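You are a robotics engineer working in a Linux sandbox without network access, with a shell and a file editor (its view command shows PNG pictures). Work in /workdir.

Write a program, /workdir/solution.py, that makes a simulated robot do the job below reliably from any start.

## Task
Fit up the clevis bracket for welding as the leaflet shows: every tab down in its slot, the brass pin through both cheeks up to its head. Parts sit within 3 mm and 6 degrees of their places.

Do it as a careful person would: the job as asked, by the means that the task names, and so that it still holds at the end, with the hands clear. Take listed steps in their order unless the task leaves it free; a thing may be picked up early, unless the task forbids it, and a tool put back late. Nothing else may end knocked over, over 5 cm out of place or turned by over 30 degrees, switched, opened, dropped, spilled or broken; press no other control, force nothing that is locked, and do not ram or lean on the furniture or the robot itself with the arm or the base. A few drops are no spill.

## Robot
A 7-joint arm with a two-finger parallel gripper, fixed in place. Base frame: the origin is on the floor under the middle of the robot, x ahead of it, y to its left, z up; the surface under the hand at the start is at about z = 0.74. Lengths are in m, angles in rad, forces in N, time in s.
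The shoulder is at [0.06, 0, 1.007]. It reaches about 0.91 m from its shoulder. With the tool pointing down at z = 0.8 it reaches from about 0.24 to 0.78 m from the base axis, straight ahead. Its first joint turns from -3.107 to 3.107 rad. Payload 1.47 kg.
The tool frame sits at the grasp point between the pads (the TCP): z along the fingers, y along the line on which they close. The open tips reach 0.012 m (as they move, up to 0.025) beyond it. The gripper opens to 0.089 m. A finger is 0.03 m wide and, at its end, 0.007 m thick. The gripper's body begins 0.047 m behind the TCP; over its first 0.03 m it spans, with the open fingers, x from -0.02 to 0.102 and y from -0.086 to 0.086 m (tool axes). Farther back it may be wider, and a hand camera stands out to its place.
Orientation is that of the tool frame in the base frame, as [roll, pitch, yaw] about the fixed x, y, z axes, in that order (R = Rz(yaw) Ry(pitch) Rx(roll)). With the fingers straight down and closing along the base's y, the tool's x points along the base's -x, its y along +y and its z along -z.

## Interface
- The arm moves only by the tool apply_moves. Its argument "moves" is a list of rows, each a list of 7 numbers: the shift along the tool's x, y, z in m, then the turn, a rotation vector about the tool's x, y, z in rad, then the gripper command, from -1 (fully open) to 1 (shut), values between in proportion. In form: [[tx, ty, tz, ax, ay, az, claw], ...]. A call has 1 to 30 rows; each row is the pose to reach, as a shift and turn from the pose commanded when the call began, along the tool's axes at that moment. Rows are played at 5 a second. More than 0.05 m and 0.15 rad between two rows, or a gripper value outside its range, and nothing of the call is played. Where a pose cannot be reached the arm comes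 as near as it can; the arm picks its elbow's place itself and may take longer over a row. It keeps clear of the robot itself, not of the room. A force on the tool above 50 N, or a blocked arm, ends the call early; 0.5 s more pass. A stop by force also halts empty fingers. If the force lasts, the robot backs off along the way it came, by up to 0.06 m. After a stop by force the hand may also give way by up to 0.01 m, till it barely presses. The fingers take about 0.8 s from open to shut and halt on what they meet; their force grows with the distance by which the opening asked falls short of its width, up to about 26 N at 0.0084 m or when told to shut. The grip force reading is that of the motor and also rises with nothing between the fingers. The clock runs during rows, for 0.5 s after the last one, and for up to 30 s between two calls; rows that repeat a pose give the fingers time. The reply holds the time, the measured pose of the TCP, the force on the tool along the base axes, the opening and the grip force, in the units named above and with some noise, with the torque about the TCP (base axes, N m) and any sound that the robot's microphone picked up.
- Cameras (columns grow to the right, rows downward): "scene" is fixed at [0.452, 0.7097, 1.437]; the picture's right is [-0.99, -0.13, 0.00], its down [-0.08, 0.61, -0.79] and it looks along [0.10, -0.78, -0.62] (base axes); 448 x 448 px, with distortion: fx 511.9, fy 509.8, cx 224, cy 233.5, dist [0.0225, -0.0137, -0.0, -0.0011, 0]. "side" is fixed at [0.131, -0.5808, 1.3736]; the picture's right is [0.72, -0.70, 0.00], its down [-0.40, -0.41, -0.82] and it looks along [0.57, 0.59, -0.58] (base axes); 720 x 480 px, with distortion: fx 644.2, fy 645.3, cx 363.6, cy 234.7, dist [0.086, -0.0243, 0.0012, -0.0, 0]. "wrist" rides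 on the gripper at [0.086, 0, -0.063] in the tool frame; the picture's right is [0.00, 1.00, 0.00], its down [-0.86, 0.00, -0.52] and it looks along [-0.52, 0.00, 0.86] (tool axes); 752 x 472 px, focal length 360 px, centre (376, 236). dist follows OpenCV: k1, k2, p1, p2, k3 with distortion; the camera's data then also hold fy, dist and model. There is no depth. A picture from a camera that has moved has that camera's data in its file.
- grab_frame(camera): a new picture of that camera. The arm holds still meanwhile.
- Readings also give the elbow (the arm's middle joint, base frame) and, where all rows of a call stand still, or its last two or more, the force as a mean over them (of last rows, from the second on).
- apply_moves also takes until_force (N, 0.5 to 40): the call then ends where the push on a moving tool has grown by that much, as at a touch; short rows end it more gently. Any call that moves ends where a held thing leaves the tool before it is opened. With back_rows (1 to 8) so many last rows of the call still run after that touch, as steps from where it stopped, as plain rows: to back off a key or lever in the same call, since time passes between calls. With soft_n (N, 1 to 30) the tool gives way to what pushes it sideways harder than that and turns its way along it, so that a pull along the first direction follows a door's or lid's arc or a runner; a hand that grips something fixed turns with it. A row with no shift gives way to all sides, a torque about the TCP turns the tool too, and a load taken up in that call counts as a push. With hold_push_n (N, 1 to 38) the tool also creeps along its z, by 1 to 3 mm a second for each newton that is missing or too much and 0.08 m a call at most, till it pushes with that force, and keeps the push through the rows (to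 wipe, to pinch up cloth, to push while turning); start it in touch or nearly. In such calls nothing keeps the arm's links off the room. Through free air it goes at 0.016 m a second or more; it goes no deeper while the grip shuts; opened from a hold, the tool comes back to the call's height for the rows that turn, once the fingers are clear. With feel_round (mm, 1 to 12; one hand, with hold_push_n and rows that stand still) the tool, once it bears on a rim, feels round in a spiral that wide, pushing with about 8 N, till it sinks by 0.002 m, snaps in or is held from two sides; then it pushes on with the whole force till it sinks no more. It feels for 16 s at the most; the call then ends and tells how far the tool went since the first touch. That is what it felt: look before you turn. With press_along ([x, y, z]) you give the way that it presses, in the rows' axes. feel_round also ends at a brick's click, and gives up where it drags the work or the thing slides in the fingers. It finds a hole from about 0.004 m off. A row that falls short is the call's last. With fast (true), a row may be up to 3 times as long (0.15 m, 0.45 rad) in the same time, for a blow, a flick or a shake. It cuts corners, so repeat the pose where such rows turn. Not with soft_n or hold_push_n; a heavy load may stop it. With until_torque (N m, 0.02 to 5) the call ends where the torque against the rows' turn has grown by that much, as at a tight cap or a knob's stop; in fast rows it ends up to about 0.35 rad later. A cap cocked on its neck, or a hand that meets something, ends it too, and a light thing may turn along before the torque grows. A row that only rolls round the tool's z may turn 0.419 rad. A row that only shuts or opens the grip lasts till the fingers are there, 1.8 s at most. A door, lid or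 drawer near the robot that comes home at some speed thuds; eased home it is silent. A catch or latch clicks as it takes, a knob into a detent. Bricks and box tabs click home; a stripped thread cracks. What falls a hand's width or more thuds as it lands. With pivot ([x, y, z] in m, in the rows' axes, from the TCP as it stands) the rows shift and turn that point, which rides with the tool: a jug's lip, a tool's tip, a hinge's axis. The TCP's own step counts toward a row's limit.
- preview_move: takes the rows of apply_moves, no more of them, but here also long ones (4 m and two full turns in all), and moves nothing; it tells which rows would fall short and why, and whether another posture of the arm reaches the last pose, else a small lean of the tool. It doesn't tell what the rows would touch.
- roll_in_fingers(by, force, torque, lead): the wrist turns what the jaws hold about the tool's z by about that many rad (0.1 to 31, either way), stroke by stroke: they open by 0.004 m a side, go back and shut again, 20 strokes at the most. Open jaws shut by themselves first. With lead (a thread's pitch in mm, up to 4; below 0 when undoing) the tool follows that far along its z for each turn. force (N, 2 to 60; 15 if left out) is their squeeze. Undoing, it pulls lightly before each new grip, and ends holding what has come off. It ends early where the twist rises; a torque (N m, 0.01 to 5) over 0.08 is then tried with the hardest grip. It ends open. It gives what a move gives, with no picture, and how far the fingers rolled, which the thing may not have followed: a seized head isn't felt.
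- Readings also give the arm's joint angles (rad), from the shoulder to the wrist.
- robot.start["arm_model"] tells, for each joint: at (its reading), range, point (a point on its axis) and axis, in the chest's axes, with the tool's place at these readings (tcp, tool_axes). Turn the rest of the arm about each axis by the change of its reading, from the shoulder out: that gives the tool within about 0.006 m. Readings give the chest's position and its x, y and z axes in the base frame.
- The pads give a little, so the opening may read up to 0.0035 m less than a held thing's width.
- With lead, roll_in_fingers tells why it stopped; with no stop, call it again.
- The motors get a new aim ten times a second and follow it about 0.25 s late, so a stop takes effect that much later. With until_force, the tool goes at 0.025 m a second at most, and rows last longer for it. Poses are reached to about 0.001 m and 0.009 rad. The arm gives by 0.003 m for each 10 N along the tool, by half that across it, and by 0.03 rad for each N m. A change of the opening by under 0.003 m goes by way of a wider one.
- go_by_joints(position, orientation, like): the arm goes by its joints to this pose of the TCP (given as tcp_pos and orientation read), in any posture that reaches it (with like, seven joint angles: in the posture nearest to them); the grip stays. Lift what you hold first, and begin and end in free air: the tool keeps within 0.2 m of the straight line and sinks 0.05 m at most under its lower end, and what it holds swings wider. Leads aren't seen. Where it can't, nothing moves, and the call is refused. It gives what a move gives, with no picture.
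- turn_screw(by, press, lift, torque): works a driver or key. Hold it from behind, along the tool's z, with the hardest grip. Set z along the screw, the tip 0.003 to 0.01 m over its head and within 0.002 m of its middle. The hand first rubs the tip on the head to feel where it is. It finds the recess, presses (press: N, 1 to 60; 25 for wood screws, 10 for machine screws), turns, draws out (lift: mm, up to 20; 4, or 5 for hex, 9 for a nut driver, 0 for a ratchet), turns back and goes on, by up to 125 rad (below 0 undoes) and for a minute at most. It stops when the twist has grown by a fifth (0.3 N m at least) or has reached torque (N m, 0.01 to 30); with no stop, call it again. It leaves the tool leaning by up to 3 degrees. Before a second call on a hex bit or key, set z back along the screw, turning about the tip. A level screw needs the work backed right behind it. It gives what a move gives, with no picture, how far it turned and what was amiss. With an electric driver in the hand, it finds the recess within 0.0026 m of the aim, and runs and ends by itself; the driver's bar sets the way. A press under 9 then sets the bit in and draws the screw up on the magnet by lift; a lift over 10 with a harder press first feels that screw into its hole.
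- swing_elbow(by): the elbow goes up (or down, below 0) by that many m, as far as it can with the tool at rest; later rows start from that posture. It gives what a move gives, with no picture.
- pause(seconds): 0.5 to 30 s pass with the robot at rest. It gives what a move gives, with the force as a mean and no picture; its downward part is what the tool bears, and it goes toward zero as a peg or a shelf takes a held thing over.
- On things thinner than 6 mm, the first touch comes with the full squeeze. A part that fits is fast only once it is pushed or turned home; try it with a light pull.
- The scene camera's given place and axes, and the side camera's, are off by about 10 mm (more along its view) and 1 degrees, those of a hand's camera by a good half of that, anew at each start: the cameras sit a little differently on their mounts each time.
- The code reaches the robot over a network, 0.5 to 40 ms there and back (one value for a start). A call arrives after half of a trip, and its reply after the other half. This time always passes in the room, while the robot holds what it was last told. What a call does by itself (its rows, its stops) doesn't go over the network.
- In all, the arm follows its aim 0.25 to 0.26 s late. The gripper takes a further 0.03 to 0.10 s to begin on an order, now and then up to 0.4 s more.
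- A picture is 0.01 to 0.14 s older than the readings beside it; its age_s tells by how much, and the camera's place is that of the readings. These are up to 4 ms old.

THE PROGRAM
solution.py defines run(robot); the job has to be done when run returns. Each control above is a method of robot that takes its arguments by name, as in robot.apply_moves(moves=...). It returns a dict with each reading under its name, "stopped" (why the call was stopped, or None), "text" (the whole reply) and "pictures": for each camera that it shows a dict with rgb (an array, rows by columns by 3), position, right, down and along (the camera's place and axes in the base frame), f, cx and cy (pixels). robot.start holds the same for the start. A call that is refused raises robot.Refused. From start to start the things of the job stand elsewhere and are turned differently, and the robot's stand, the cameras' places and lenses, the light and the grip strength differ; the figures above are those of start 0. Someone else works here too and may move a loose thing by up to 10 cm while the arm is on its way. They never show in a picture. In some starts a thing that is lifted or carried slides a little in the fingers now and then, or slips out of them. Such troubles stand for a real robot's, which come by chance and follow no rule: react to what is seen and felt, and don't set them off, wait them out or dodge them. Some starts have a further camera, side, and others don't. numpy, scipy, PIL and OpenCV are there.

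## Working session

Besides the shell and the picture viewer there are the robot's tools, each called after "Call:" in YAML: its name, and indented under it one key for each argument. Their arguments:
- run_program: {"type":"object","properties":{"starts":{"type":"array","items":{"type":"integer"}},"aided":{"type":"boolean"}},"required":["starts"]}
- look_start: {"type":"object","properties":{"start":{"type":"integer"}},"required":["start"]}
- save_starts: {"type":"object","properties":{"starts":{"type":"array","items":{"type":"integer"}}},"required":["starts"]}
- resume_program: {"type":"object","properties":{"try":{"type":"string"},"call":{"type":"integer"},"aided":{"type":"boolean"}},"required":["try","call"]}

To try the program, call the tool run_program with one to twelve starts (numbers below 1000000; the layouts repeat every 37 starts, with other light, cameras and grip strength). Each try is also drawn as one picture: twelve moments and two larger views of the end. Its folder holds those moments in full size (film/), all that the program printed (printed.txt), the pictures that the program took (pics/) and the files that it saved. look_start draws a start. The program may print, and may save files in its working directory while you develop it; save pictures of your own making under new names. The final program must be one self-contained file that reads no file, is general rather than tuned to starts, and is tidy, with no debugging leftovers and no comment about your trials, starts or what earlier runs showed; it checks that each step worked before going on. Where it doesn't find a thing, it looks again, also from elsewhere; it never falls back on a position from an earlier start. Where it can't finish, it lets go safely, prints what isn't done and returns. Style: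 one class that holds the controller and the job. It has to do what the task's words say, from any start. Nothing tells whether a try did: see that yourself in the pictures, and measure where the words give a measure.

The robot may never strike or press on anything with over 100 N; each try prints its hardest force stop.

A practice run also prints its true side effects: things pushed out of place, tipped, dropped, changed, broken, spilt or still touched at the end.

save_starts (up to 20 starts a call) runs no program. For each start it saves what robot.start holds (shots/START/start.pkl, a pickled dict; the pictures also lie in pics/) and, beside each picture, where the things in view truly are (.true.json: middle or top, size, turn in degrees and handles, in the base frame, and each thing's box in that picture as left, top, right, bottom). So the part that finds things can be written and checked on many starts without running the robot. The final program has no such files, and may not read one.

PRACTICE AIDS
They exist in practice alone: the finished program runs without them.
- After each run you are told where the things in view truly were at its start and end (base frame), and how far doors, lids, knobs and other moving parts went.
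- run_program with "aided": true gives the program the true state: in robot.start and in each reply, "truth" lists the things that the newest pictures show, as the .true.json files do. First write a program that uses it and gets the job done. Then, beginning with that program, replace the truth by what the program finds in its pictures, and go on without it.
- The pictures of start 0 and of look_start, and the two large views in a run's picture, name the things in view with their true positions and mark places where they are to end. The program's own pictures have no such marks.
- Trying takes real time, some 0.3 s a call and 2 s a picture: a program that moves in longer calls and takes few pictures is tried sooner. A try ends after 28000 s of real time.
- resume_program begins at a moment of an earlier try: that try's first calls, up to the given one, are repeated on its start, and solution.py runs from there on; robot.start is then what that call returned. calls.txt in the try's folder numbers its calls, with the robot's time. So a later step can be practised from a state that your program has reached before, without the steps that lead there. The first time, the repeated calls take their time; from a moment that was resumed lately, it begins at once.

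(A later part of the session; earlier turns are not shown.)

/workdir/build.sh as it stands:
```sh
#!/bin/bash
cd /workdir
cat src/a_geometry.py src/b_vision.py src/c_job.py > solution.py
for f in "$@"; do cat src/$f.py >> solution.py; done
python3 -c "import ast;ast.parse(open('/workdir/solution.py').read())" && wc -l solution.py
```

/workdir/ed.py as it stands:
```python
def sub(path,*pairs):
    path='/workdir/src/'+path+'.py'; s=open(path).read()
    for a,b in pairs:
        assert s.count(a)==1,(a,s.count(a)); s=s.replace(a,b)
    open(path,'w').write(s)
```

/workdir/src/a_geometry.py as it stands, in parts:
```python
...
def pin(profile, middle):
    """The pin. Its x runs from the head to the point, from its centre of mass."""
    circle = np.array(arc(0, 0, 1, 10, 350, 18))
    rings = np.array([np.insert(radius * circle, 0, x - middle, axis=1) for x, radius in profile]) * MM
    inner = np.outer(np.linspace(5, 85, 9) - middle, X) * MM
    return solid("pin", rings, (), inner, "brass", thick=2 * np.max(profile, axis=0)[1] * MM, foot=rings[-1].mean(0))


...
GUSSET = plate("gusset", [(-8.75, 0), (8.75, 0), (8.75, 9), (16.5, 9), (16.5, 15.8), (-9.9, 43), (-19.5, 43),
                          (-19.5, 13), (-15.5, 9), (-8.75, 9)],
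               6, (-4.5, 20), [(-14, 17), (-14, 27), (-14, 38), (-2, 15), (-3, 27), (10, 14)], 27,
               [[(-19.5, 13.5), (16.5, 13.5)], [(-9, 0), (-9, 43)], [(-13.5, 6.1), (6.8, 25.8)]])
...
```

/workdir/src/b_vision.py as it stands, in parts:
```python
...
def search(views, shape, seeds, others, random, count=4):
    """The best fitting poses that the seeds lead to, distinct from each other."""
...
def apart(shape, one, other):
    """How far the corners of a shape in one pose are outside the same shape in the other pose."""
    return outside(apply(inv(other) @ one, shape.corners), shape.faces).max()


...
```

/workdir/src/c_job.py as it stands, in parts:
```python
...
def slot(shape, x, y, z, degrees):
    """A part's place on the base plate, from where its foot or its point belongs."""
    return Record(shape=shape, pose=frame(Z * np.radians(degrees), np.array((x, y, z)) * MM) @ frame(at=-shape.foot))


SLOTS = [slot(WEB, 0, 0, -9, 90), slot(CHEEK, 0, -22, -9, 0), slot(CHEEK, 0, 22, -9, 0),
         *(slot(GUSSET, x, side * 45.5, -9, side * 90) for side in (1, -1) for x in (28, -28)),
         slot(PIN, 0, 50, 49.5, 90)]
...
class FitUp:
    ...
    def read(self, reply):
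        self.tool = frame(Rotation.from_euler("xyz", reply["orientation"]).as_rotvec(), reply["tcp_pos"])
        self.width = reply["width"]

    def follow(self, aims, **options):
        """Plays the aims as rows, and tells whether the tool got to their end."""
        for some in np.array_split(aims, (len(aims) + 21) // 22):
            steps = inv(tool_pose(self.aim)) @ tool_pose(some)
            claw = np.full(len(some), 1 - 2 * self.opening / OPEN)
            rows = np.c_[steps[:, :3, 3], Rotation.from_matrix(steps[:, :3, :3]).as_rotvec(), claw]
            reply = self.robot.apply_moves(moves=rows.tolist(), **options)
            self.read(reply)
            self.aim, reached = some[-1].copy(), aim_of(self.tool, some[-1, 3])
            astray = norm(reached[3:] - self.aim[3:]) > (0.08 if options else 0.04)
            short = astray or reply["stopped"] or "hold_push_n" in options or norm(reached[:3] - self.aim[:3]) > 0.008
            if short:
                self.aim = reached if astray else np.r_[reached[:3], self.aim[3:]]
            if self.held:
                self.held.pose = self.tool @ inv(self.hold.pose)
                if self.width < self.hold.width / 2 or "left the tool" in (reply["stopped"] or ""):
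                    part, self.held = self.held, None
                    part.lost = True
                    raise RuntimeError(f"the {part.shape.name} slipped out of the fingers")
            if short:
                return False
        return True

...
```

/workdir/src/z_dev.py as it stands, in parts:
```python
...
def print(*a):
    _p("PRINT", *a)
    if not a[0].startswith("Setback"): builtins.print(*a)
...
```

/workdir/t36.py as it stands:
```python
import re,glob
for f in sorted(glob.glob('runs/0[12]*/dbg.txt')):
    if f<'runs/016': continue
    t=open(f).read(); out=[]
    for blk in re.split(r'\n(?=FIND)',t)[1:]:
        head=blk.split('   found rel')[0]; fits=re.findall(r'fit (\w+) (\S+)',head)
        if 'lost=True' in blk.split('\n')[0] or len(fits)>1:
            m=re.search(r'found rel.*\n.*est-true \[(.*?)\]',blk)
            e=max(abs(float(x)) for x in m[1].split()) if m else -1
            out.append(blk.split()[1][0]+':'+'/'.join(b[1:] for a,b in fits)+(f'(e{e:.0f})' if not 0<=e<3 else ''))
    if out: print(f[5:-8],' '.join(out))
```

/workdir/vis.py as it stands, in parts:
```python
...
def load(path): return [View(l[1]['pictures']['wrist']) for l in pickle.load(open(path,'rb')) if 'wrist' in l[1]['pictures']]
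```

```bash
cd /workdir; cat > t38.py <<'E'
import re,glob,sys
for f in sorted(glob.glob('runs/0*/dbg.txt')):
    if f<'runs/'+sys.argv[1]: continue
    t=open(f).read()
    for m in re.finditer(r'\n  c\d+ t\d+ n(\d+) \[[^\n]*? e\[([^\n]*?)\] w[^\n]*F\[([^\n]*?)\][^\n]* 0.02\d+ ([^\n]*)\n   INSERT (\w+) foot \[(.*?)\]\n.*? e\[(.*?)\].*\n.*\nFIND pin(?:.*\n){1,9}?   found rel \[(.*?)\].*\n(.*truth \[(.*?)\].*est-true \[(.*?)\])?',t):
        print(f[5:-8],'e',m[2],'F',m[3],m[4][:30],'foot',m[6],'| e after',m[7],'| rel',m[8],'| true',m[10],'d',m[11])
E
python3 t38.py 015; grep -A22 "PLAN pin" runs/021_start6/dbg.txt | tail -38 | cut -c1-230
```

```text
015_start0 e  0.4 -1.3 -0.2 F -0.3, -2.3, -4.7 until_force=15  foot -0.3  3.9 -0.3 | e after  0.7 -0.3  0.4 | rel   0.3 -10.2  48.3 | true 0.575, -0.001, 0.807 d -0.4  1.5 -1. 
015_start0 e  0.2 -1.6 -0.7 F 1.6, -2.9, -1.6 until_force=15  foot  0.   3.6 -1.4 | e after  0.8 -0.4 -0.8 | rel  0.1 -7.9 48.6 | true 0.575, 0.002, 0.807 d -0.5  0.8 -0.6
015_start17 e  0.5 -1.9  0.4 F -1.3, -1.6, -1.1 until_force=15  foot  0.6  2.9 -0.  | e after  0.3 -0.3 -0.1 | rel  0.4 -8.3 49.  | true 0.675, 0.1, 0.807 d  0.7  2.1 -1.3
016_start1 e  0.1 -0.5 -1.2 F 1.5, -1.0, -3.5 until_force=15  foot  0.   1.9 -0.  | e after -1.  -0.9 -0.7 | rel -0.4 -8.1 48.7 | true 0.624, 0.101, 0.807 d -0.3  1.1 -0.6
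016_start39 e  0.2  0.1 -0.8 F -0.9, -0.6, -1.3 until_force=15  foot -0.1  1.2 -0.5 | e after  0.2  0.1 -0.8 | rel  0.4 -8.1 48.8 | true 0.625, 0.052, 0.807 d  0.3 -0.8 -0.8
016_start4 e 0.3 0.1 0.3 F 0.1, -0.6, -3.1 until_force=15  foot 0.2 1.4 0.  | e after  0.4  0.2 -0.1 | rel  0.1 -7.6 48.9 | true 0.575, 0.002, 0.807 d  0.1  0.8 -0.9
019_start0 e -0.2 -0.6 -0.7 F 0.9, -0.7, -4.5 until_force=15  foot  0.1  0.9 -0.7 | e after -0.  -0.9  0.2 | rel -0.4 -7.8 48.9 | true 0.575, 0.002, 0.807 d -0.9  0.8 -0.2
020_start18 e  0.  -0.2 -0.3 F 0.8, -1.0, -1.8 until_force=15  foot -0.   1.3 -0.5 | e after  0.  -0.2 -0.3 | rel  0.2 -7.8 49.  | true 0.625, -0.048, 0.807 d  0.1 -0.9 -1.3
020_start19 e -0.2 -0.9 -0.1 F 1.3, -0.2, -5.4 until_force=15  foot 0.2 0.3 0.7 | e after -0.4 -0.8  0.5 | rel -0.2 -8.4 49.3 | true 0.575, 0.151, 0.807 d -0.4 -0.1 -0.5
020_start2 e  0.2 -0.3  0.  F -0.4, -2.1, -1.9 until_force=15  foot 0.6 1.2 0.1 | e after  0.1 -0.3  0.  | rel -0.3 -8.  48.9 | true 0.625, 0.051, 0.807 d -0.9  0.3 -1.1
020_start25 e  0.2 -0.4  0.  F 0.3, -1.3, -1.6 until_force=15  foot 0.5 1.4 0.1 | e after  0.2 -0.4  0.  | rel  0.2 -8.  49.3 | true 0.625, 0.152, 0.807 d  0.  -1.1 -0.3
020_start9 e -0.6 -0.  -0.3 F -2.4, -0.9, -2.6 until_force=15  foot -0.5  1.3  0.2 | e after -0.2  0.1 -0.  | rel  0.2 -7.6 49.  | true 0.675, 0.002, 0.807 d  1.2  0.3 -0.6
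021_start10 e  0.7 -0.4 -0.  F 0.3, -0.6, -2.4 until_force=15  foot  0.6  1.4 -0.7 | e after  0.6 -0.2  0.2 | rel -0.  -7.8 49.2 | true 0.625, 0.152, 0.807 d -0.9 -0.1 -0.4
021_start11 e -0.5 -0.4 -0.5 F -2.1, -3.8, -2.0 until_force=15  foot  0.1  2.4 -0.2 | e after  0.4  1.1 -0.5 | rel  0.5 -9.5 49.2 | true 0.575, 0.0, 0.807 d 1.1 0.7 0.2
021_start13 e -0.1 -0.3 -0.3 F 1.2, 0.4, -0.3 until_force=15  foot  0.   1.2 -0.9 | e after -0.2 -0.5 -0.4 | rel -0.1 -8.1 49.4 | true 0.675, 0.102, 0.807 d -0.5 -0.4 -0.2
021_start14 e  0.1 -0.2 -0.  F -0.7, -0.9, -2.2 until_force=15  foot 0.4 1.2 0.2 | e after -0.3  0.   0.2 | rel -0.  -7.6 49.3 | true 0.575, 0.052, 0.807 d -0.4 -0.1 -0.4
021_start15 e -0.6 -0.4 -0.8 F 0.3, -1.0, -0.6 until_force=15  foot -0.2  1.5 -0.  | e after -0.7  0.5 -0.7 | rel -0.1 -8.  49.4 | true 0.625, 0.102, 0.807 d -0.3 -0.4 -0.3
021_start16 e  0.2 -0.2 -0.1 F 0.3, -0.4, -2.0 until_force=15  foot  0.2  0.6 -0.2 | e after  0.2 -0.2 -0.1 | rel  0.  -7.8 49.4 | true 0.575, 0.152, 0.807 d -0.2  1.2 -0.6
021_start5 e -0.1 -0.5 -0.1 F 1.4, -0.5, -0.9 until_force=15  foot -0.5  1.9 -0.1 | e after 0.2 0.4 0.  | rel -0.2 -8.5 49.2 | true 0.675, 0.051, 0.807 d -0.  -0.4 -0.4
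021_start6 e 1.  0.6 1.7 F 1.3, 0.3, -3.3 until_force=15  foot -0.3  0.8 -0.4 | e after 0.9 0.6 2.7 | rel  0.2 -7.9 49.1 | true 0.625, 0.102, 0.807 d  0.6 -0.4 -0.1
  c308 t600 n15 [ 0.485 -0.038  0.82   4.713 -0.001 -0.   ] e[ 0.4 -0.3  0.7] w[-2.  0. -0.] F[0.0, 1.1, -1.9] q[-0.3  0.   0.7 -1.7] 0.0234 
   SLID False pic 80 [ 0.  0. -0.] [0. 0. 0.]
      truth [0.486, 0.008, 0.808] 4.0 90 est-true [-0.2  0.2 -0.2]
  c310 t605 n15 [ 0.625 -0.038  0.82   4.713 -0.001 -0.   ] e[-0.4 -0.7 -0. ] w[-2.  2. -0.] F[-0.3, 0.3, -1.6] q[-0.2  0.2  0.8 -1.7] 0.0234 
  c311 t606 n2 [ 0.625 -0.026  0.82   4.713 -0.001 -0.   ] e[-0.3  0.7  0.9] w[-2.  0.  2.] F[0.3, 0.7, -2.5] q[-0.2  0.1  0.8 -1.7] 0.0234 until_force=8 
  c312 t606 n2 [ 0.626 -0.027  0.819  4.713 -0.001 -0.   ] e[-0.1  0.5  0.9] w[-2.  0. -0.] F[-0.1, 0.3, -1.5] q[-0.2  0.1  0.8 -1.7] 0.0234 
  c313 t608 n9 [ 0.626  0.056  0.819  4.713 -0.001 -0.   ] e[ -0.2 -71.8   2. ] w[-9. -2. -5.] F[0.9, -3.4, -2.0] q[-0.2  0.1  0.8 -1.7] 0.0234 until_force=15 in row 4: the force on the tool changed by as much
  c314 t626 n4 [ 0.626 -0.016  0.821  4.713 -0.001 -0.   ] e[0.  2.8 2.6] w[-6. 13.  1.] F[-1.7, -8.1, -1.6] q[-0.2  0.1  0.9 -1.7] 0.0231 hold_push_n=12 feel_round=4  the tool went since the first touch: [-0.0004, 0.0023, 0.0032]
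  c315 t627 n2 [ 0.626 -0.026  0.824  4.713 -0.001 -0.   ] e[1.9 6.8 1.1] w[3. 9. 3.] F[-0.4, -0.5, -1.7] q[-0.2  0.1  0.9 -1.7] 0.0231 until_force=30 
  c316 t628 n2 [ 0.624 -0.045  0.819  4.713 -0.001 -0.   ] e[2.  5.  0.5] w[1. 9. 3.] F[0.6, -0.3, -1.2] q[-0.2  0.1  0.9 -1.7] 0.0231 until_force=30 
   INSERT False foot [  0.2 -94.8  -0.8]
PLAN pin pick [ 0.626 -0.04   0.819  4.716 -0.     0.009] put [ 0.625  0.055  0.82   4.713 -0.001 -0.   ] width 0.024 cost 0.00 0 room 8.2 3.2 cpu 0.0
  c317 t632 n15 [ 0.485 -0.038  0.82   4.713 -0.001 -0.   ] e[1.9 0.3 2.6] w[ 1. 11.  2.] F[-0.3, 0.6, -2.6] q[-0.2  0.   0.7 -1.7] 0.0231 
   SLID True pic 81 [-1.1 -0.3 -5.2] [0.1 0.  9. ]
      truth [0.487, 0.007, 0.804] -37.0 82 est-true [ 0.3  0.6 -0.9]
PLAN pin pick [ 0.487 -0.038  0.822  4.715 -0.     0.011] put [ 0.625  0.054  0.819  4.711  0.157 -0.   ] width 0.024 cost 0.00 0 room 7.8 0.7 cpu 0.0
  c319 t634 n5 [ 0.485 -0.039  0.819  4.711  0.157 -0.   ] e[2.1 1.1 2.2] w[ 0. -4. -1.] F[-0.5, 0.3, -1.7] q[-0.2  0.3  0.7 -1.9] 0.0231 
   SLID False pic 82 [-0.  0.  0.] [-0.  0. -0.]
      truth [0.487, 0.009, 0.811] 3.0 91 est-true [ 0.6  0.6 -1.5]
  c321 t638 n15 [ 0.625 -0.039  0.819  4.711  0.157 -0.   ] e[1.6 0.6 1.5] w[ 0. -4. -1.] F[-0.6, -0.4, -1.9] q[-0.2  0.3  0.9 -1.9] 0.0231 
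  c322 t639 n2 [ 0.625 -0.027  0.819  4.711  0.157 -0.   ] e[1.3 0.7 1.5] w[ 0. -4. -1.] F[-0.7, 1.1, -1.6] q[-0.2  0.3  0.9 -1.9] 0.0231 until_force=8 
  c323 t640 n2 [ 0.624 -0.028  0.818  4.711  0.157 -0.   ] e[2.  0.9 1.2] w[ 0. -4. -1.] F[-0.5, 0.0, -0.9] q[-0.2  0.3  0.9 -1.9] 0.0231 
  c324 t640 n2 [ 0.623 -0.028  0.818  4.711  0.157 -0.   ] e[1.4 1.3 1.8] w[ 0. -4. -1.] F[0.7, -0.7, -1.3] q[-0.2  0.3  0.9 -1.9] 0.0231 
  c325 t642 n2 [ 0.623 -0.029  0.818  4.711  0.157 -0.   ] e[1.9 1.  1.5] w[ 0. -4. -1.] F[0.0, 0.1, -1.9] q[-0.2  0.3  0.9 -1.9] 0.0231 
  c326 t645 n9 [ 0.623  0.054  0.818  4.711  0.157 -0.   ] e[1.  0.6 1.7] w[-4. -4. -3.] F[1.3, 0.3, -3.3] q[-0.2  0.3  0.8 -1.7] 0.0231 until_force=15 
   INSERT True foot [-0.3  0.8 -0.4]
  c327 t647 n3 [ 0.623  0.054  0.818  4.711  0.157 -0.   ] e[0.9 0.6 2.7] w[-2. -4. -3.] F[-0.6, 0.4, 0.4] q[-0.2  0.3  0.8 -1.7] 0.0328 
  c328 t649 n5 [ 0.623  0.054  0.863  4.711  0.157 -0.   ] e[ 1.6 -0.2  1.9] w[-4. -4. -3.] F[1.1, 0.0, 0.6] q[-0.2  0.3  0.9 -1.7] 0.0328 until_force=10 
FIND pin lost=False c328
  c329 t650 n5 [0.603 0.103 0.892 4.874 0.    0.   ] e[2.5 1.1 2.2] w[-3. -1. -3.] F[-0.7, 0.4, -1.0] q[-0.2  0.1  1.  -1.6] 0.0328 
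  c330 t652 n3 [0.603 0.103 0.892 4.874 0.    0.   ] e[2.5 1.  2.3] w[-3. -1. -3.] F[-0.4, 0.5, -0.1] q[-0.2  0.1  1.  -1.6] 0.0889 
  c333 t659 n30 [0.507 0.13  0.892 1.733 0.    0.   ] e[0.5 0.8 1.1] w[-2. -4.  6.] F[-0.3, 0.0, -1.1] q[-0.4  0.   0.9  1.7] 0.0889 
  c335 t661 n7 [0.607 0.075 0.892 1.733 0.    0.   ] e[0.5 1.9 2.5] w[-2. -1.  4.] F[1.0, 0.1, 0.8] q[-0.5  0.2  1.   1.4] 0.0889 
      fit pin 0.82 [625.6  91.6 806.8] [90.3  0.  -0.6] from first 1.3mm views [83, 84, 85]
   found rel [ 0.2 -7.9 49.1] [90.3  0.  -0.6] cpu 2.8
      truth [0.625, 0.102, 0.807] 0.0 90 est-true [ 0.6 -0.4 -0.1]
  c337 t666 n10 [0.48  0.075 1.01  1.748 0.    0.   ] e[1.7 0.8 1.5] w[-1. -4. -5.] F[0.1, 0.8, 0.6] q[-0.5 -0.1  1.2  1.7] 0.0889 
  c339 t670 n10 [0.608 0.082 0.892 1.745 0.    0.   ] e[ 0.6  1.  -0.2] w[-2. -2. -1.] F[0.3, -0.6, -0.1] q[ 0.  -0.   1.   1.6] 0.0889 
```

```bash
cd /workdir; cat > t39.py <<'E'
from t_log import *
import glob,re
E={}
for d in sorted(glob.glob('runs/0[12]*/log.pkl')):
    run=d.split('/')[1]
    if run<'015': continue
    ev=pickle.load(open(d,'rb')); c=np.array([x['centre'] for e in ev for x in e['truth'] if 'leaflet' in x['name']]); b=np.array([x['centre'] for e in ev for x in e['truth'] if 'base' in x['name']])
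    if np.ptp(c,axis=0).max()>.002 or np.ptp(b,axis=0).max()>.0015: print(run,np.ptp(c,axis=0),np.ptp(b,axis=0))
    seen=set()
    for e in ev:
        if e['base'] is None: continue
        for n,T,lost,h in e['parts']:
            if T is None or lost or not h: continue
            for s in SLOTS:
                g=e['base']@s.pose; dd=(T-g)[:3,3]*1000
                if s.shape.name==n and norm(dd)<4 and tuple(dd.round(3)) not in seen:
                    seen.add(tuple(dd.round(3))); E.setdefault(n,[]).append(np.r_[dd,norm(dd),apart(s.shape,T,g)*1000])
for n,v in E.items():
    v=np.array(v); print(n,len(v),'mean',v.mean(0).round(2),'sd',v.std(0).round(2),'top norm',np.sort(v[:,3])[-4:].round(2),'top apart',np.sort(v[:,4])[-4:].round(2))
E
python3 t39.py
```

```text
web 53 mean [ 0.06  0.05 -0.3   0.7   0.7 ] sd [0.43 0.38 0.45 0.35 0.3 ] top norm [1.17 1.6  1.65 2.04] top apart [1.2  1.22 1.43 1.9 ]
cheek 102 mean [ 0.22  0.06 -0.25  0.61  0.63] sd [0.29 0.38 0.4  0.36 0.36] top norm [1.38 1.48 2.2  2.47] top apart [1.45 1.48 2.27 2.66]
gusset 176 mean [ 0.1  -0.05 -0.14  1.    1.02] sd [0.52 0.8  0.55 0.5  0.57] top norm [2.32 2.61 3.   3.55] top apart [2.76 2.98 3.4  4.2 ]
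pin 42 mean [ 0.04  0.66 -0.32  1.24  1.32] sd [0.29 1.22 0.43 0.87 0.8 ] top norm [2.5  2.97 3.66 3.96] top apart [2.52 2.91 3.63 3.95]
```

```bash
cd /workdir; cat > t40.py <<'E'
import re,glob,numpy as np,sys
G=dict(web=[(0,0,14)],cheek=[(0,22,26.5),(0,-22,26.5)],gusset=[(x,y,11) for x in (28,-28) for y in (41,-41)],pin=[(0,-8,49.5)])
E={}
for f in sorted(glob.glob('runs/0*/dbg.txt')):
    if f<'runs/'+sys.argv[1]: continue
    for blk in open(f).read().split('\nFIND ')[1:]:
        m=re.search(r'found rel \[(.*?)\]',blk)
        if m:
            n=blk.split()[0]; d=np.array(m[1].split(),float)-np.array(G[n]); d=d[np.linalg.norm(d,axis=1).argmin()]
            if np.linalg.norm(d)<5: E.setdefault(n,[]).append(np.r_[d,np.linalg.norm(d)])
for n,v in E.items():
    v=np.array(v); print(n,len(v),v.mean(0).round(2),v.std(0).round(2),np.sort(v[:,3])[-5:].round(2))
E
python3 t40.py 015
```

```text
web 31 [-0.12  0.01 -0.25  0.59] [0.27 0.29 0.41 0.25] [0.79 0.81 0.86 0.88 1.59]
cheek 50 [ 0.16  0.08 -0.19  0.47] [0.24 0.25 0.25 0.18] [0.71 0.76 0.79 0.81 0.86]
gusset 87 [ 0.01 -0.06 -0.04  0.87] [0.44 0.74 0.35 0.34] [1.57 1.57 1.7  1.7  1.93]
pin 21 [ 0.06 -0.24 -0.48  0.77] [0.26 0.73 0.3  0.61] [0.9  0.91 1.61 2.21 2.52]
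```

```bash
cd /workdir; cat > t41.py <<'E'
import re,glob,numpy as np,sys
np.set_printoptions(suppress=True,linewidth=200,precision=2)
R={}
for f in sorted(glob.glob('runs/0*/dbg.txt')):
    if f<'runs/'+sys.argv[1]: continue
    t=open(f).read()
    for m in re.finditer(r'([^\n]*)\n   INSERT True foot \[(.*?)\]\n.*\n.*\nFIND (\w+)(?:.*\n){1,9}?   found rel \[(.*?)\] \[(.*?)\]',t):
        foot,rel,rot=(np.array(m[k].split(),float) for k in (2,4,5)); n=m[3]
        if abs(rel[0])>35 or n=='pin': continue
        s=np.sign(rel[1]) if n!='web' else 1
        R.setdefault((n,int(s)),[]).append(np.r_[foot[0],foot[1]*s,foot[2],abs(rel[0]),rel[1]*s,rel[2],'feel' in m[1]])
for k,v in sorted(R.items()):
    v=np.array(v); print(k,len(v),'mean',v.mean(0),'sd',v.std(0))
    if k[0]=='gusset': print(v[v[:,6]>0][:,:2].T)
E
python3 t41.py 016
```

```text
('cheek', -1) 24 mean [ 0.29  0.02 -0.3   0.26 21.93 26.26  0.17] sd [0.35 0.46 0.62 0.18 0.27 0.22 0.37]
('cheek', 1) 22 mean [ 0.31  0.15 -0.31  0.2  22.05 26.35  0.05] sd [0.37 0.38 0.32 0.15 0.23 0.27 0.21]
('gusset', -1) 37 mean [ 0.28  0.3  -0.25 28.21 41.76 11.05  0.38] sd [0.58 0.85 0.69 0.52 0.31 0.29 0.48]
[[ 0.4  0.1  0.3  0.4 -0.1 -0.  -1.2 -1.3 -0.2  0.6  0.1 -0.9 -0.2  0. ]
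 [ 0.7  0.8  1.9  1.8 -0.3 -2.   1.2  1.3  2.2  1.1  1.1  0.6  0.6  0.8]]
('gusset', 1) 41 mean [ 0.26  0.3  -0.39 27.93 41.55 10.92  0.22] sd [0.5  0.74 1.1  0.31 0.32 0.37 0.41]
[[ 0.1  0.3  0.3 -1.1 -0.9 -0.9 -0.1  0.1 -0.6]
 [-1.3 -2.  -0.5  1.4  1.5  1.   0.5  1.4  0.7]]
('web', 1) 24 mean [ 0.35  0.09 -0.53  0.23  0.03 13.69  0.  ] sd [0.46 0.44 1.2  0.15 0.29 0.42 0.  ]
```

```bash
cd /workdir; python3 - <<'E'
from ed import sub
sub('c_job',("slot(GUSSET, x, side * 45.5, -9, side * 90)","slot(GUSSET, x, side * 46, -9, side * 90)"),("beyond=0.0015","beyond=0.001"))
sub('z_dev',("import pickle, time, traceback, builtins","import pickle, time, traceback, builtins, warnings\nwarnings.filterwarnings('ignore', 'Gimbal')"))
E
./build.sh z_dev; cat src/[abc]_*.py | awk 'length>120{print NR": "length}' | wc -l
```

```text
1284 solution.py
12
```

Call:
run_program:
  starts: [120,121,122,123,124,131,132,133,134,135,137,138]
  aided: true

```text
start 120: the program ran to its end; ended at 1198 s after 610 calls; force stops 0; side effects: none; picture: runs/022_start120/film.png
truly, at the start (base frame, m): cheek plate middle [0.675, 0.293, 0.785], turned -90.0 degrees; cheek plate middle [0.675, 0.235, 0.785], turned -90.0 degrees; web plate middle [0.675, 0.179, 0.763], turned -90.0 degrees; gusset middle [0.729, -0.169, 0.765], turned 0.0 degrees; gusset middle [0.729, -0.223, 0.765], turned 0.0 degrees; gusset middle [0.729, -0.277, 0.765], turned 0.0 degrees; gusset middle [0.729, -0.331, 0.765], turned 0.0 degrees; alignment pin middle [0.63, -0.212, 0.766], turned -91.0 degrees
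truly, at the end (base frame, m): cheek plate middle [0.675, 0.023, 0.791], turned -90.0 degrees; cheek plate middle [0.675, -0.021, 0.791], turned -90.0 degrees; web plate middle [0.675, 0.001, 0.769], turned -90.0 degrees; gusset middle [0.703, 0.045, 0.771], turned 90.0 degrees; gusset middle [0.647, 0.045, 0.771], turned 90.0 degrees; gusset middle [0.703, -0.044, 0.771], turned -90.0 degrees; gusset middle [0.647, -0.044, 0.771], turned -90.0 degrees; alignment pin middle [0.675, 0.001, 0.807], turned -2.0 degrees; slotted base plate middle [0.675, 0.001, 0.753], turned -90.0 degrees
The bracket is fitted up.

start 121: the program ran to its end; ended at 886 s after 468 calls; force stops 0; side effects: none; picture: runs/022_start121/film.png
truly, at the start (base frame, m): cheek plate middle [0.625, 0.443, 0.785], turned -90.0 degrees; cheek plate middle [0.625, 0.385, 0.785], turned -90.0 degrees; web plate middle [0.625, 0.329, 0.763], turned -90.0 degrees; gusset middle [0.679, -0.019, 0.765], turned 0.0 degrees; gusset middle [0.679, -0.073, 0.765], turned 0.0 degrees; gusset middle [0.679, -0.127, 0.765], turned 0.0 degrees; gusset middle [0.679, -0.181, 0.765], turned 0.0 degrees; alignment pin middle [0.58, -0.062, 0.766], turned -91.0 degrees; slotted base plate middle [0.625, 0.15, 0.753], turned -90.0 degrees
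truly, at the end (base frame, m): cheek plate middle [0.625, 0.172, 0.791], turned -90.0 degrees; cheek plate middle [0.625, 0.128, 0.791], turned -90.0 degrees; web plate middle [0.625, 0.15, 0.769], turned -90.0 degrees; gusset middle [0.653, 0.194, 0.771], turned 90.0 degrees; gusset middle [0.597, 0.194, 0.771], turned 90.0 degrees; gusset middle [0.653, 0.105, 0.771], turned -90.0 degrees; gusset middle [0.597, 0.105, 0.771], turned -90.0 degrees; alignment pin middle [0.625, 0.152, 0.807], turned -1.0 degrees; slotted base plate middle [0.625, 0.15, 0.753], turned -90.0 degrees
The bracket is fitted up.

start 122: the program ran to its end; ended at 632 s after 334 calls; force stops 0; side effects: none; picture: runs/022_start122/film.png
truly, at the start (base frame, m): cheek plate middle [0.575, 0.293, 0.785], turned -90.0 degrees; cheek plate middle [0.575, 0.235, 0.785], turned -90.0 degrees; web plate middle [0.575, 0.179, 0.763], turned -90.0 degrees; gusset middle [0.629, -0.169, 0.765], turned 0.0 degrees; gusset middle [0.629, -0.223, 0.765], turned 0.0 degrees; gusset middle [0.629, -0.277, 0.765], turned 0.0 degrees; gusset middle [0.629, -0.331, 0.765], turned 0.0 degrees; alignment pin middle [0.53, -0.212, 0.766], turned -91.0 degrees; slotted base plate middle [0.575, 0.0, 0.753], turned -90.0 degrees; leaflet middle [0.81, -0.012, 0.873], turned -76.0 degrees
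truly, at the end (base frame, m): cheek plate middle [0.575, 0.022, 0.791], turned -90.0 degrees; cheek plate middle [0.575, -0.022, 0.791], turned -90.0 degrees; web plate middle [0.575, 0.0, 0.769], turned -90.0 degrees; gusset middle [0.603, 0.045, 0.771], turned 90.0 degrees; gusset middle [0.547, 0.045, 0.771], turned 90.0 degrees; gusset middle [0.603, -0.045, 0.771], turned -90.0 degrees; gusset middle [0.547, -0.045, 0.771], turned -90.0 degrees; alignment pin middle [0.575, 0.002, 0.807], turned -9.0 degrees; slotted base plate middle [0.575, 0.0, 0.753], turned -90.0 degrees; leaflet middle [0.81, -0.012, 0.873], turned -76.0 degrees
The bracket is fitted up.

start 123: the program ran to its end; ended at 654 s after 335 calls; force stops 0; side effects: none; picture: runs/022_start123/film.png
truly, at the start (base frame, m): cheek plate middle [0.625, 0.293, 0.785], turned -90.0 degrees; cheek plate middle [0.625, 0.235, 0.785], turned -90.0 degrees; web plate middle [0.625, 0.179, 0.763], turned -90.0 degrees; gusset middle [0.679, -0.169, 0.765], turned 0.0 degrees; gusset middle [0.679, -0.223, 0.765], turned 0.0 degrees; gusset middle [0.679, -0.277, 0.765], turned 0.0 degrees; gusset middle [0.679, -0.331, 0.765], turned 0.0 degrees; alignment pin middle [0.58, -0.212, 0.766], turned -91.0 degrees
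truly, at the end (base frame, m): cheek plate middle [0.625, 0.022, 0.791], turned -90.0 degrees; cheek plate middle [0.625, -0.022, 0.791], turned -90.0 degrees; web plate middle [0.625, 0.0, 0.769], turned -90.0 degrees; gusset middle [0.653, 0.045, 0.771], turned 90.0 degrees; gusset middle [0.597, 0.045, 0.771], turned 90.0 degrees; gusset middle [0.653, -0.044, 0.771], turned -90.0 degrees; gusset middle [0.597, -0.044, 0.771], turned -90.0 degrees; alignment pin middle [0.625, 0.002, 0.807], turned -147.0 degrees; slotted base plate middle [0.625, 0.0, 0.753], turned -90.0 degrees
The bracket is fitted up.

start 124: the program ran to its end; ended at 645 s after 336 calls; force stops 0; side effects: none; picture: runs/022_start124/film.png
truly, at the start (base frame, m): cheek plate middle [0.675, 0.393, 0.785], turned -90.0 degrees; cheek plate middle [0.675, 0.335, 0.785], turned -90.0 degrees; web plate middle [0.675, 0.279, 0.763], turned -90.0 degrees; gusset middle [0.729, -0.069, 0.765], turned 0.0 degrees; gusset middle [0.729, -0.123, 0.765], turned 0.0 degrees; gusset middle [0.729, -0.177, 0.765], turned 0.0 degrees; gusset middle [0.729, -0.231, 0.765], turned 0.0 degrees; alignment pin middle [0.63, -0.112, 0.766], turned -91.0 degrees; slotted base plate middle [0.675, 0.1, 0.753], turned -90.0 degrees
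truly, at the end (base frame, m): cheek plate middle [0.675, 0.122, 0.791], turned -90.0 degrees; cheek plate middle [0.676, 0.078, 0.791], turned -90.0 degrees; web plate middle [0.676, 0.1, 0.769], turned -90.0 degrees; gusset middle [0.704, 0.145, 0.771], turned 90.0 degrees; gusset middle [0.648, 0.144, 0.771], turned 90.0 degrees; gusset middle [0.703, 0.056, 0.771], turned -90.0 degrees; gusset middle [0.647, 0.056, 0.771], turned -90.0 degrees; alignment pin middle [0.676, 0.102, 0.807], turned -179.0 degrees; slotted base plate middle [0.675, 0.1, 0.753], turned -90.0 degrees
The bracket is fitted up.

start 131: the program ran to its end; ended at 884 s after 457 calls; force stops 0; side effects: none; picture: runs/022_start131/film.png
truly, at the start (base frame, m): cheek plate middle [0.625, 0.293, 0.785], turned -90.0 degrees; cheek plate middle [0.625, 0.235, 0.785], turned -90.0 degrees; web plate middle [0.625, 0.179, 0.763], turned -90.0 degrees; gusset middle [0.679, -0.169, 0.765], turned 0.0 degrees; gusset middle [0.679, -0.223, 0.765], turned 0.0 degrees; gusset middle [0.679, -0.277, 0.765], turned 0.0 degrees; gusset middle [0.679, -0.331, 0.765], turned 0.0 degrees; alignment pin middle [0.58, -0.212, 0.766], turned -91.0 degrees
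truly, at the end (base frame, m): cheek plate middle [0.625, 0.021, 0.791], turned -90.0 degrees; cheek plate middle [0.625, -0.022, 0.791], turned -90.0 degrees; web plate middle [0.625, 0.0, 0.769], turned 90.0 degrees; gusset middle [0.653, 0.044, 0.771], turned 90.0 degrees; gusset middle [0.597, 0.044, 0.771], turned 90.0 degrees; gusset middle [0.652, -0.045, 0.771], turned -90.0 degrees; gusset middle [0.596, -0.045, 0.771], turned -90.0 degrees; alignment pin middle [0.625, 0.002, 0.807], turned -148.0 degrees; slotted base plate middle [0.625, 0.0, 0.753], turned -90.0 degrees
The bracket is fitted up.

start 132: the program ran to its end; ended at 892 s after 461 calls; force stops 0; side effects: none; picture: runs/022_start132/film.png
truly, at the start (base frame, m): cheek plate middle [0.625, 0.293, 0.785], turned -90.0 degrees; cheek plate middle [0.625, 0.235, 0.785], turned -90.0 degrees; web plate middle [0.625, 0.179, 0.763], turned -90.0 degrees; gusset middle [0.679, -0.169, 0.765], turned 0.0 degrees; gusset middle [0.679, -0.223, 0.765], turned 0.0 degrees; gusset middle [0.679, -0.277, 0.765], turned 0.0 degrees; gusset middle [0.679, -0.331, 0.765], turned 0.0 degrees; alignment pin middle [0.58, -0.212, 0.766], turned -91.0 degrees; slotted base plate middle [0.625, 0.0, 0.753], turned -90.0 degrees
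truly, at the end (base frame, m): cheek plate middle [0.625, 0.022, 0.791], turned -90.0 degrees; cheek plate middle [0.625, -0.022, 0.791], turned -90.0 degrees; web plate middle [0.624, 0.0, 0.769], turned 90.0 degrees; gusset middle [0.652, 0.045, 0.771], turned 90.0 degrees; gusset middle [0.597, 0.044, 0.771], turned 90.0 degrees; gusset middle [0.653, -0.045, 0.771], turned -90.0 degrees; gusset middle [0.597, -0.045, 0.771], turned -90.0 degrees; alignment pin middle [0.625, 0.002, 0.807], turned 0.0 degrees; slotted base plate middle [0.625, 0.0, 0.753], turned -90.0 degrees; leaflet middle [0.887, 0.083, 0.873], turned -109.0 degrees
The bracket is fitted up.

start 133: the program ran to its end; ended at 1133 s after 588 calls; force stops 0; side effects: none; picture: runs/022_start133/film.png
truly, at the start (base frame, m): cheek plate middle [0.575, 0.393, 0.785], turned -90.0 degrees; cheek plate middle [0.575, 0.335, 0.785], turned -90.0 degrees; web plate middle [0.575, 0.279, 0.763], turned -90.0 degrees; gusset middle [0.629, -0.069, 0.765], turned 0.0 degrees; gusset middle [0.629, -0.123, 0.765], turned 0.0 degrees; gusset middle [0.629, -0.177, 0.765], turned 0.0 degrees; gusset middle [0.629, -0.231, 0.765], turned 0.0 degrees; alignment pin middle [0.53, -0.112, 0.766], turned -91.0 degrees; slotted base plate middle [0.575, 0.1, 0.753], turned -90.0 degrees
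truly, at the end (base frame, m): cheek plate middle [0.575, 0.122, 0.791], turned -90.0 degrees; cheek plate middle [0.575, 0.078, 0.791], turned -90.0 degrees; web plate middle [0.575, 0.1, 0.769], turned -90.0 degrees; gusset middle [0.603, 0.144, 0.771], turned 90.0 degrees; gusset middle [0.547, 0.145, 0.771], turned 90.0 degrees; gusset middle [0.602, 0.055, 0.771], turned -90.0 degrees; gusset middle [0.547, 0.055, 0.771], turned -90.0 degrees; alignment pin middle [0.575, 0.102, 0.807], turned -3.0 degrees; slotted base plate middle [0.575, 0.1, 0.753], turned -90.0 degrees
The bracket is fitted up.

start 134: the program ran to its end; ended at 1362 s after 706 calls; force stops 0; side effects: none; picture: runs/022_start134/film.png
truly, at the start (base frame, m): cheek plate middle [0.675, 0.293, 0.785], turned -90.0 degrees; cheek plate middle [0.675, 0.235, 0.785], turned -90.0 degrees; web plate middle [0.675, 0.179, 0.763], turned -90.0 degrees; gusset middle [0.729, -0.169, 0.765], turned 0.0 degrees; gusset middle [0.729, -0.223, 0.765], turned 0.0 degrees; gusset middle [0.729, -0.277, 0.765], turned 0.0 degrees; gusset middle [0.729, -0.331, 0.765], turned 0.0 degrees; alignment pin middle [0.63, -0.212, 0.766], turned -91.0 degrees; slotted base plate middle [0.675, 0.0, 0.753], turned -90.0 degrees
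truly, at the end (base frame, m): cheek plate middle [0.675, 0.022, 0.791], turned -90.0 degrees; cheek plate middle [0.674, -0.022, 0.791], turned 90.0 degrees; web plate middle [0.675, 0.0, 0.769], turned 90.0 degrees; gusset middle [0.703, 0.045, 0.771], turned 90.0 degrees; gusset middle [0.646, 0.045, 0.771], turned 90.0 degrees; gusset middle [0.702, -0.044, 0.771], turned -90.0 degrees; gusset middle [0.647, -0.045, 0.771], turned -90.0 degrees; alignment pin middle [0.675, 0.002, 0.807], turned 180.0 degrees; slotted base plate middle [0.675, 0.0, 0.753], turned -90.0 degrees
The bracket is fitted up.

start 135: the program ran to its end; ended at 679 s after 343 calls; force stops 0; side effects: none; picture: runs/022_start135/film.png
truly, at the start (base frame, m): cheek plate middle [0.625, 0.343, 0.785], turned -90.0 degrees; cheek plate middle [0.625, 0.285, 0.785], turned -90.0 degrees; web plate middle [0.625, 0.229, 0.763], turned -90.0 degrees; gusset middle [0.679, -0.119, 0.765], turned 0.0 degrees; gusset middle [0.679, -0.173, 0.765], turned 0.0 degrees; gusset middle [0.679, -0.227, 0.765], turned 0.0 degrees; gusset middle [0.679, -0.281, 0.765], turned 0.0 degrees; alignment pin middle [0.58, -0.162, 0.766], turned -91.0 degrees; slotted base plate middle [0.625, 0.05, 0.753], turned -90.0 degrees
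truly, at the end (base frame, m): cheek plate middle [0.625, 0.071, 0.791], turned -90.0 degrees; cheek plate middle [0.625, 0.028, 0.791], turned -90.0 degrees; web plate middle [0.625, 0.05, 0.769], turned -90.0 degrees; gusset middle [0.653, 0.094, 0.771], turned 90.0 degrees; gusset middle [0.596, 0.094, 0.771], turned 90.0 degrees; gusset middle [0.653, 0.005, 0.771], turned -90.0 degrees; gusset middle [0.597, 0.005, 0.771], turned -90.0 degrees; alignment pin middle [0.625, 0.052, 0.807], turned -4.0 degrees; slotted base plate middle [0.625, 0.05, 0.753], turned -90.0 degrees; leaflet middle [0.869, 0.162, 0.873], turned -89.0 degrees
The bracket is fitted up.

start 137: the program ran to its end; ended at 653 s after 338 calls; force stops 0; side effects: none; picture: runs/022_start137/film.png
truly, at the start (base frame, m): cheek plate middle [0.625, 0.343, 0.785], turned -90.0 degrees; cheek plate middle [0.625, 0.285, 0.785], turned -90.0 degrees; web plate middle [0.625, 0.229, 0.763], turned -90.0 degrees; gusset middle [0.679, -0.119, 0.765], turned 0.0 degrees; gusset middle [0.679, -0.173, 0.765], turned 0.0 degrees; gusset middle [0.679, -0.227, 0.765], turned 0.0 degrees; gusset middle [0.679, -0.281, 0.765], turned 0.0 degrees; alignment pin middle [0.58, -0.162, 0.766], turned -91.0 degrees; slotted base plate middle [0.625, 0.05, 0.753], turned -90.0 degrees
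truly, at the end (base frame, m): cheek plate middle [0.626, 0.072, 0.791], turned -90.0 degrees; cheek plate middle [0.625, 0.028, 0.791], turned -90.0 degrees; web plate middle [0.625, 0.05, 0.769], turned -90.0 degrees; gusset middle [0.654, 0.094, 0.771], turned 90.0 degrees; gusset middle [0.597, 0.094, 0.771], turned 90.0 degrees; gusset middle [0.653, 0.005, 0.771], turned -90.0 degrees; gusset middle [0.597, 0.005, 0.771], turned -90.0 degrees; alignment pin middle [0.625, 0.052, 0.807], turned 179.0 degrees; slotted base plate middle [0.625, 0.05, 0.753], turned -90.0 degrees; leaflet middle [0.834, 0.085, 0.873], turned -84.0 degrees
The bracket is fitted up.

start 138: the program ran to its end; ended at 669 s after 336 calls; force stops 0; side effects: none; picture: runs/022_start138/film.png
truly, at the start (base frame, m): cheek plate middle [0.575, 0.393, 0.785], turned -90.0 degrees; cheek plate middle [0.575, 0.335, 0.785], turned -90.0 degrees; web plate middle [0.575, 0.279, 0.763], turned -90.0 degrees; gusset middle [0.629, -0.069, 0.765], turned 0.0 degrees; gusset middle [0.629, -0.123, 0.765], turned 0.0 degrees; gusset middle [0.629, -0.177, 0.765], turned 0.0 degrees; gusset middle [0.629, -0.231, 0.765], turned 0.0 degrees; alignment pin middle [0.53, -0.112, 0.766], turned -91.0 degrees; slotted base plate middle [0.575, 0.1, 0.753], turned -90.0 degrees
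truly, at the end (base frame, m): cheek plate middle [0.575, 0.122, 0.791], turned -90.0 degrees; cheek plate middle [0.575, 0.078, 0.791], turned -90.0 degrees; web plate middle [0.574, 0.1, 0.769], turned -90.0 degrees; gusset middle [0.603, 0.145, 0.771], turned 90.0 degrees; gusset middle [0.547, 0.145, 0.771], turned 90.0 degrees; gusset middle [0.603, 0.055, 0.771], turned -90.0 degrees; gusset middle [0.546, 0.056, 0.771], turned -90.0 degrees; alignment pin middle [0.575, 0.102, 0.807], turned 0.0 degrees; slotted base plate middle [0.575, 0.1, 0.753], turned -90.0 degrees; leaflet middle [0.894, 0.159, 0.873], turned -79.0 degrees
The bracket is fitted up.
```

```bash
cd /workdir; python3 summ.py 022 | sed 's/<The bracket is fitted up.>//; s/min fit.*pin rel/pin/; s/slipped out of the fingers/slipped/g; s/FIND \w* lost=True c[0-9]*//g'; python3 t38.py 022 | cut -c1-200 | grep -E "120|121|134"; python3 t40.py 022; python3 t36.py | grep 022
```

```text
022_start120 I I I <Setback: the gusset slipped.>  HOOK noplan gusset cpu 1.2 HOOK nudge True [ 0.588  0.049  0.784  3.403 -0.     0.   ] [-0.087 -0.023  0.   ]  [stage g w0.043 c25] [stage g w0.043 c25] I [stage g w0.036 c10] [stage g w0.036 c10] I I I I [stage g w0.006 c10] [stage g w0.006 c10] I <Setback: the gusset slipped.>  [stage g w0.043 c25] [stage g w0.043 c25] I [stage g w0.036 c10] [stage g w0.036 c10] I I feel INSERT-FAIL [ -0.4 -93.5  -0.1] SLID pic 153 [ 0.1 0.4 -4.2] [0.1 0. 7.6] I  END 1198.5 cpu 133.877 | min presence [(0.66, 'gusset'), (0.68, 'web')] pin ['[-0. -8. 49.]']
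022_start121 SLID pic 20 [ -0.  -0.5 -20.6] [ 0. -0. 0.] I SLID pic 29 [-0.8 -0.7 -4.8] [-0.1 -0.  0. ] I SLID pic 38 [ -0.4 -0.5 -16.2] [0.1 0.1 0. ] I I <Setback: the gusset slipped.>  [stage g w0.028 c25] [stage g w0.028 c25] I [stage g w0.036 c10] [stage g w0.036 c10] SLID pic 74 [ 0.5 -0.3 -2.9] [-0.  0.1 0. ] [stage g w0.036 c10] I I I <Setback: the gusset slipped.>  I I  END 886.5 cpu 111.2313 | min presence [(0.67, 'web'), (0.72, 'gusset')] pin ['[ 0.2 -8.1 49.3]']
022_start122 I feel I I I I I I SLID pic 79 [ 0.5 0.6 -0.7] [-0.4 -0.  1. ] I  END 632.2 cpu 81.84982 | min presence [(0.42, 'web'), (0.61, 'gusset')] pin ['[ 0.1 -7.9 49.1]']
022_start123 I I I I I I I I  END 653.6 cpu 81.23868 | min presence [(0.64, 'web'), (0.71, 'gusset')] pin ['[ 0.1 -7.9 49.1]']
022_start124 feel I I I I I feel I feel I I  END 645.2 cpu 82.65002 | min presence [(0.55, 'web'), (0.66, 'gusset')] pin ['[ 0.6 -7.4 49.4]']
022_start131 feel I I feel I I I <Setback: the gusset slipped.>  [stage g w0.043 c25] [stage g w0.043 c25] I [stage g w0.036 c10] [stage g w0.036 c10] SLID pic 79 [ 0.3 -0.1 -1.6] [-0. 0. -0.] [stage g w0.036 c10] I SLID pic 88 [-0.2 -0.7 -2.5] [ 0.1 -0. -0. ] feel I I I  END 883.7 cpu 102.0206 | min presence [(0.57, 'web'), (0.68, 'gusset')] pin ['[-0.1 -8.1 49.3]']
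022_start132 <Setback: the web slipped.>  <Setback: the web slipped.>  feel I I I SLID pic 66 [-0.4 -0.4 -6.5] [-0. -0. 0.] feel INSERT-FAIL [ 1.  11.8 29.1] SLID pic 68 [-0.5 0.1 -5.3] [0. 0. 0.] feel I I <Setback: the gusset slipped.>  SLID pic 96 [-0.1 0.7 -1.6] [0.1 0.1 0. ] I SLID pic 105 [-0.2 0.  2.1] [-0. -0. 0.] SLID pic 106 [-0.8 -0. -1.5] [ 0. 0. -0.] feel I I  END 892.2 cpu 111.6482 | min presence [(0.4, 'web'), (0.59, 'web')] pin ['[-0.4 -7.7 49. ]']
022_start133 I INSERT-FAIL [ -0.3 -12.1  31.4] INSERT-FAIL [ -0.9 -11.9  30.2] INSERT-FAIL [ -1.1 -12.5  30.2] INSERT-FAIL [ -0.1 -12.3  30.7] INSERT-FAIL [  0.  -13.7  30.3] <Setback: the cheek won't go where it should.> [stage c w0.008 c10] I I feel I <Setback: the gusset slipped.>  [stage g w0.043 c25] [stage g w0.043 c25] <Setback: the gusset slipped.>  [stage g w0.036 c10] [stage g w0.036 c10] <Setback: the gusset slipped.>  [stage g w0.036 c10] [stage g w0.036 c10] I feel I <Setback: the gusset slipped.>  I feel I SLID pic 138 [-0.2 0.5 2.5] [0. 0. 0.] feel I I  END 1132.5 cpu 133.590 | min presence [(0.61, 'gusset'), (0.62, 'gusset')] pin ['[ 0.  -8.  49.5]']
022_start134 SLID pic 20 [ 0.1 -0.7 -4.4] [-0.1 -0.  0. ] I <Setback: the cheek slipped.>  [stage c w0.084 c10] [stage c w0.084 c10] I SLID pic 48 [ -0.6  0.8 -21.4] [-0.3 0.2 0. ] I I I I <Setback: the gusset slipped.>  <Setback: the gusset slipped.>  [stage g w0.043 c25] <Setback: the gusset is no longer where it was.> [stage g w0.043 c25] <Setback: the gusset is no longer where it was.> [stage g w0.043 c25] <Setback: the gusset is no longer where it was.> [stage g w0.043 c25] <Setback: the gusset is no longer where it was.> [stage g w0.043 c25] [stage g w0.043 c25] I [stage g w0.036 c10] [stage g w0.036 c10] <Setback: the gusset slipped.>  [stage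 g w0.036 c10] [stage g w0.036 c10] SLID pic 139 [-0.4 0.4 -2. ] [ 0.1 0. -0.1] [stage g w0.036 c10] I SLID pic 148 [ 0. -0.4 -2.1] [-0. -0. -0.] feel I [stage g w0.006 c10] [stage g w0.006 c10] <Setback: the gusset slipped.>  I I  END 1362.5 cpu 159.725 | min presence [(0.0, 'gusset'), (0.0, 'gusset')] pin ['[-0.1 -7.3 49.3]']
022_start135 I I I SLID pic 44 [ -0.8 -0.6 -13. ] [-0. -0. 0.] I feel I feel I SLID pic 69 [-0.1 0.4 2.1] [ 0. 0. -0.] feel I I  END 678.9 cpu 85.87077 | min presence [(0.48, 'gusset'), (0.54, 'gusset')] pin ['[ 0.3 -8.2 49.2]']
022_start137 SLID pic 20 [ 0.5 -0.1 -17.8] [ 0. 0. -0.] I feel I I I I I SLID pic 69 [ -0.  -0.3 -18.3] [-0. -0. 0.] feel I I  END 652.9 cpu 84.37079 | min presence [(0.63, 'gusset'), (0.67, 'web')] pin ['[ 0.3 -7.6 49.3]']
022_start138 feel I I I feel I feel I feel I feel I I  END 669.1 cpu 81.61239 | min presence [(0.67, 'gusset'), (0.67, 'web')] pin ['[-0.3 -7.6 49.3]']
022_start120 e  1.  -0.1 -1.  F 0.2, -0.1, -3.3 until_force=15  foot -0.1  0.8 -0.3 | e after  1.  -0.2 -0.  | rel -0. -8. 49. | true 0.675, 0.001, 0.807 d -0.8  1.1 -0.8
022_start121 e  0.4 -0.2 -0.  F -0.7, -0.3, -2.0 until_force=15  foot  0.6  0.8 -0.  | e after -0.  -0.3  0.5 | rel  0.2 -8.1 49.3 | true 0.625, 0.152, 0.807 d  0.2 -1.2 -1. 
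022_start134 e -0.2 -0.2  0.4 F -0.1, 0.3, -2.1 until_force=15  foot -0.4  0.8  0.2 | e after -0.2 -0.5  0.9 | rel -0.1 -7.3 49.3 | true 0.675, 0.002, 0.807 d -0.6 -0.1 -0.6
web 12 [-0.18 -0.1  -0.22  0.64] [0.45 0.43 0.23 0.34] [0.71 0.88 1.   1.07 1.27]
cheek 24 [ 0.14  0.05 -0.16  0.5 ] [0.32 0.34 0.19 0.21] [0.71 0.73 0.81 0.81 1.03]
gusset 50 [ 0.05 -0.    0.04  0.92] [0.52 0.74 0.35 0.31] [1.27 1.3  1.31 1.52 1.71]
pin 12 [ 0.06  0.18 -0.27  0.48] [0.26 0.28 0.15 0.22] [0.54 0.54 0.71 0.73 0.85]
022_start120 g:.65/.74 g:.78/.84 g:.80/.82
022_start121 g:.73/.78 g:.89/.92
022_start131 g:.86/.83
022_start132 w:.86/.81 w:.86/.91 g:.76/.82
022_start133 c:0.00/.93/.95 g:.81/.82 g:.78/.81 g:.80/.79 g:.91/.90
022_start134 c:.84/.84 g:.91/.85 g:.78/.74 g:.78/.83 g:.87/.90
```

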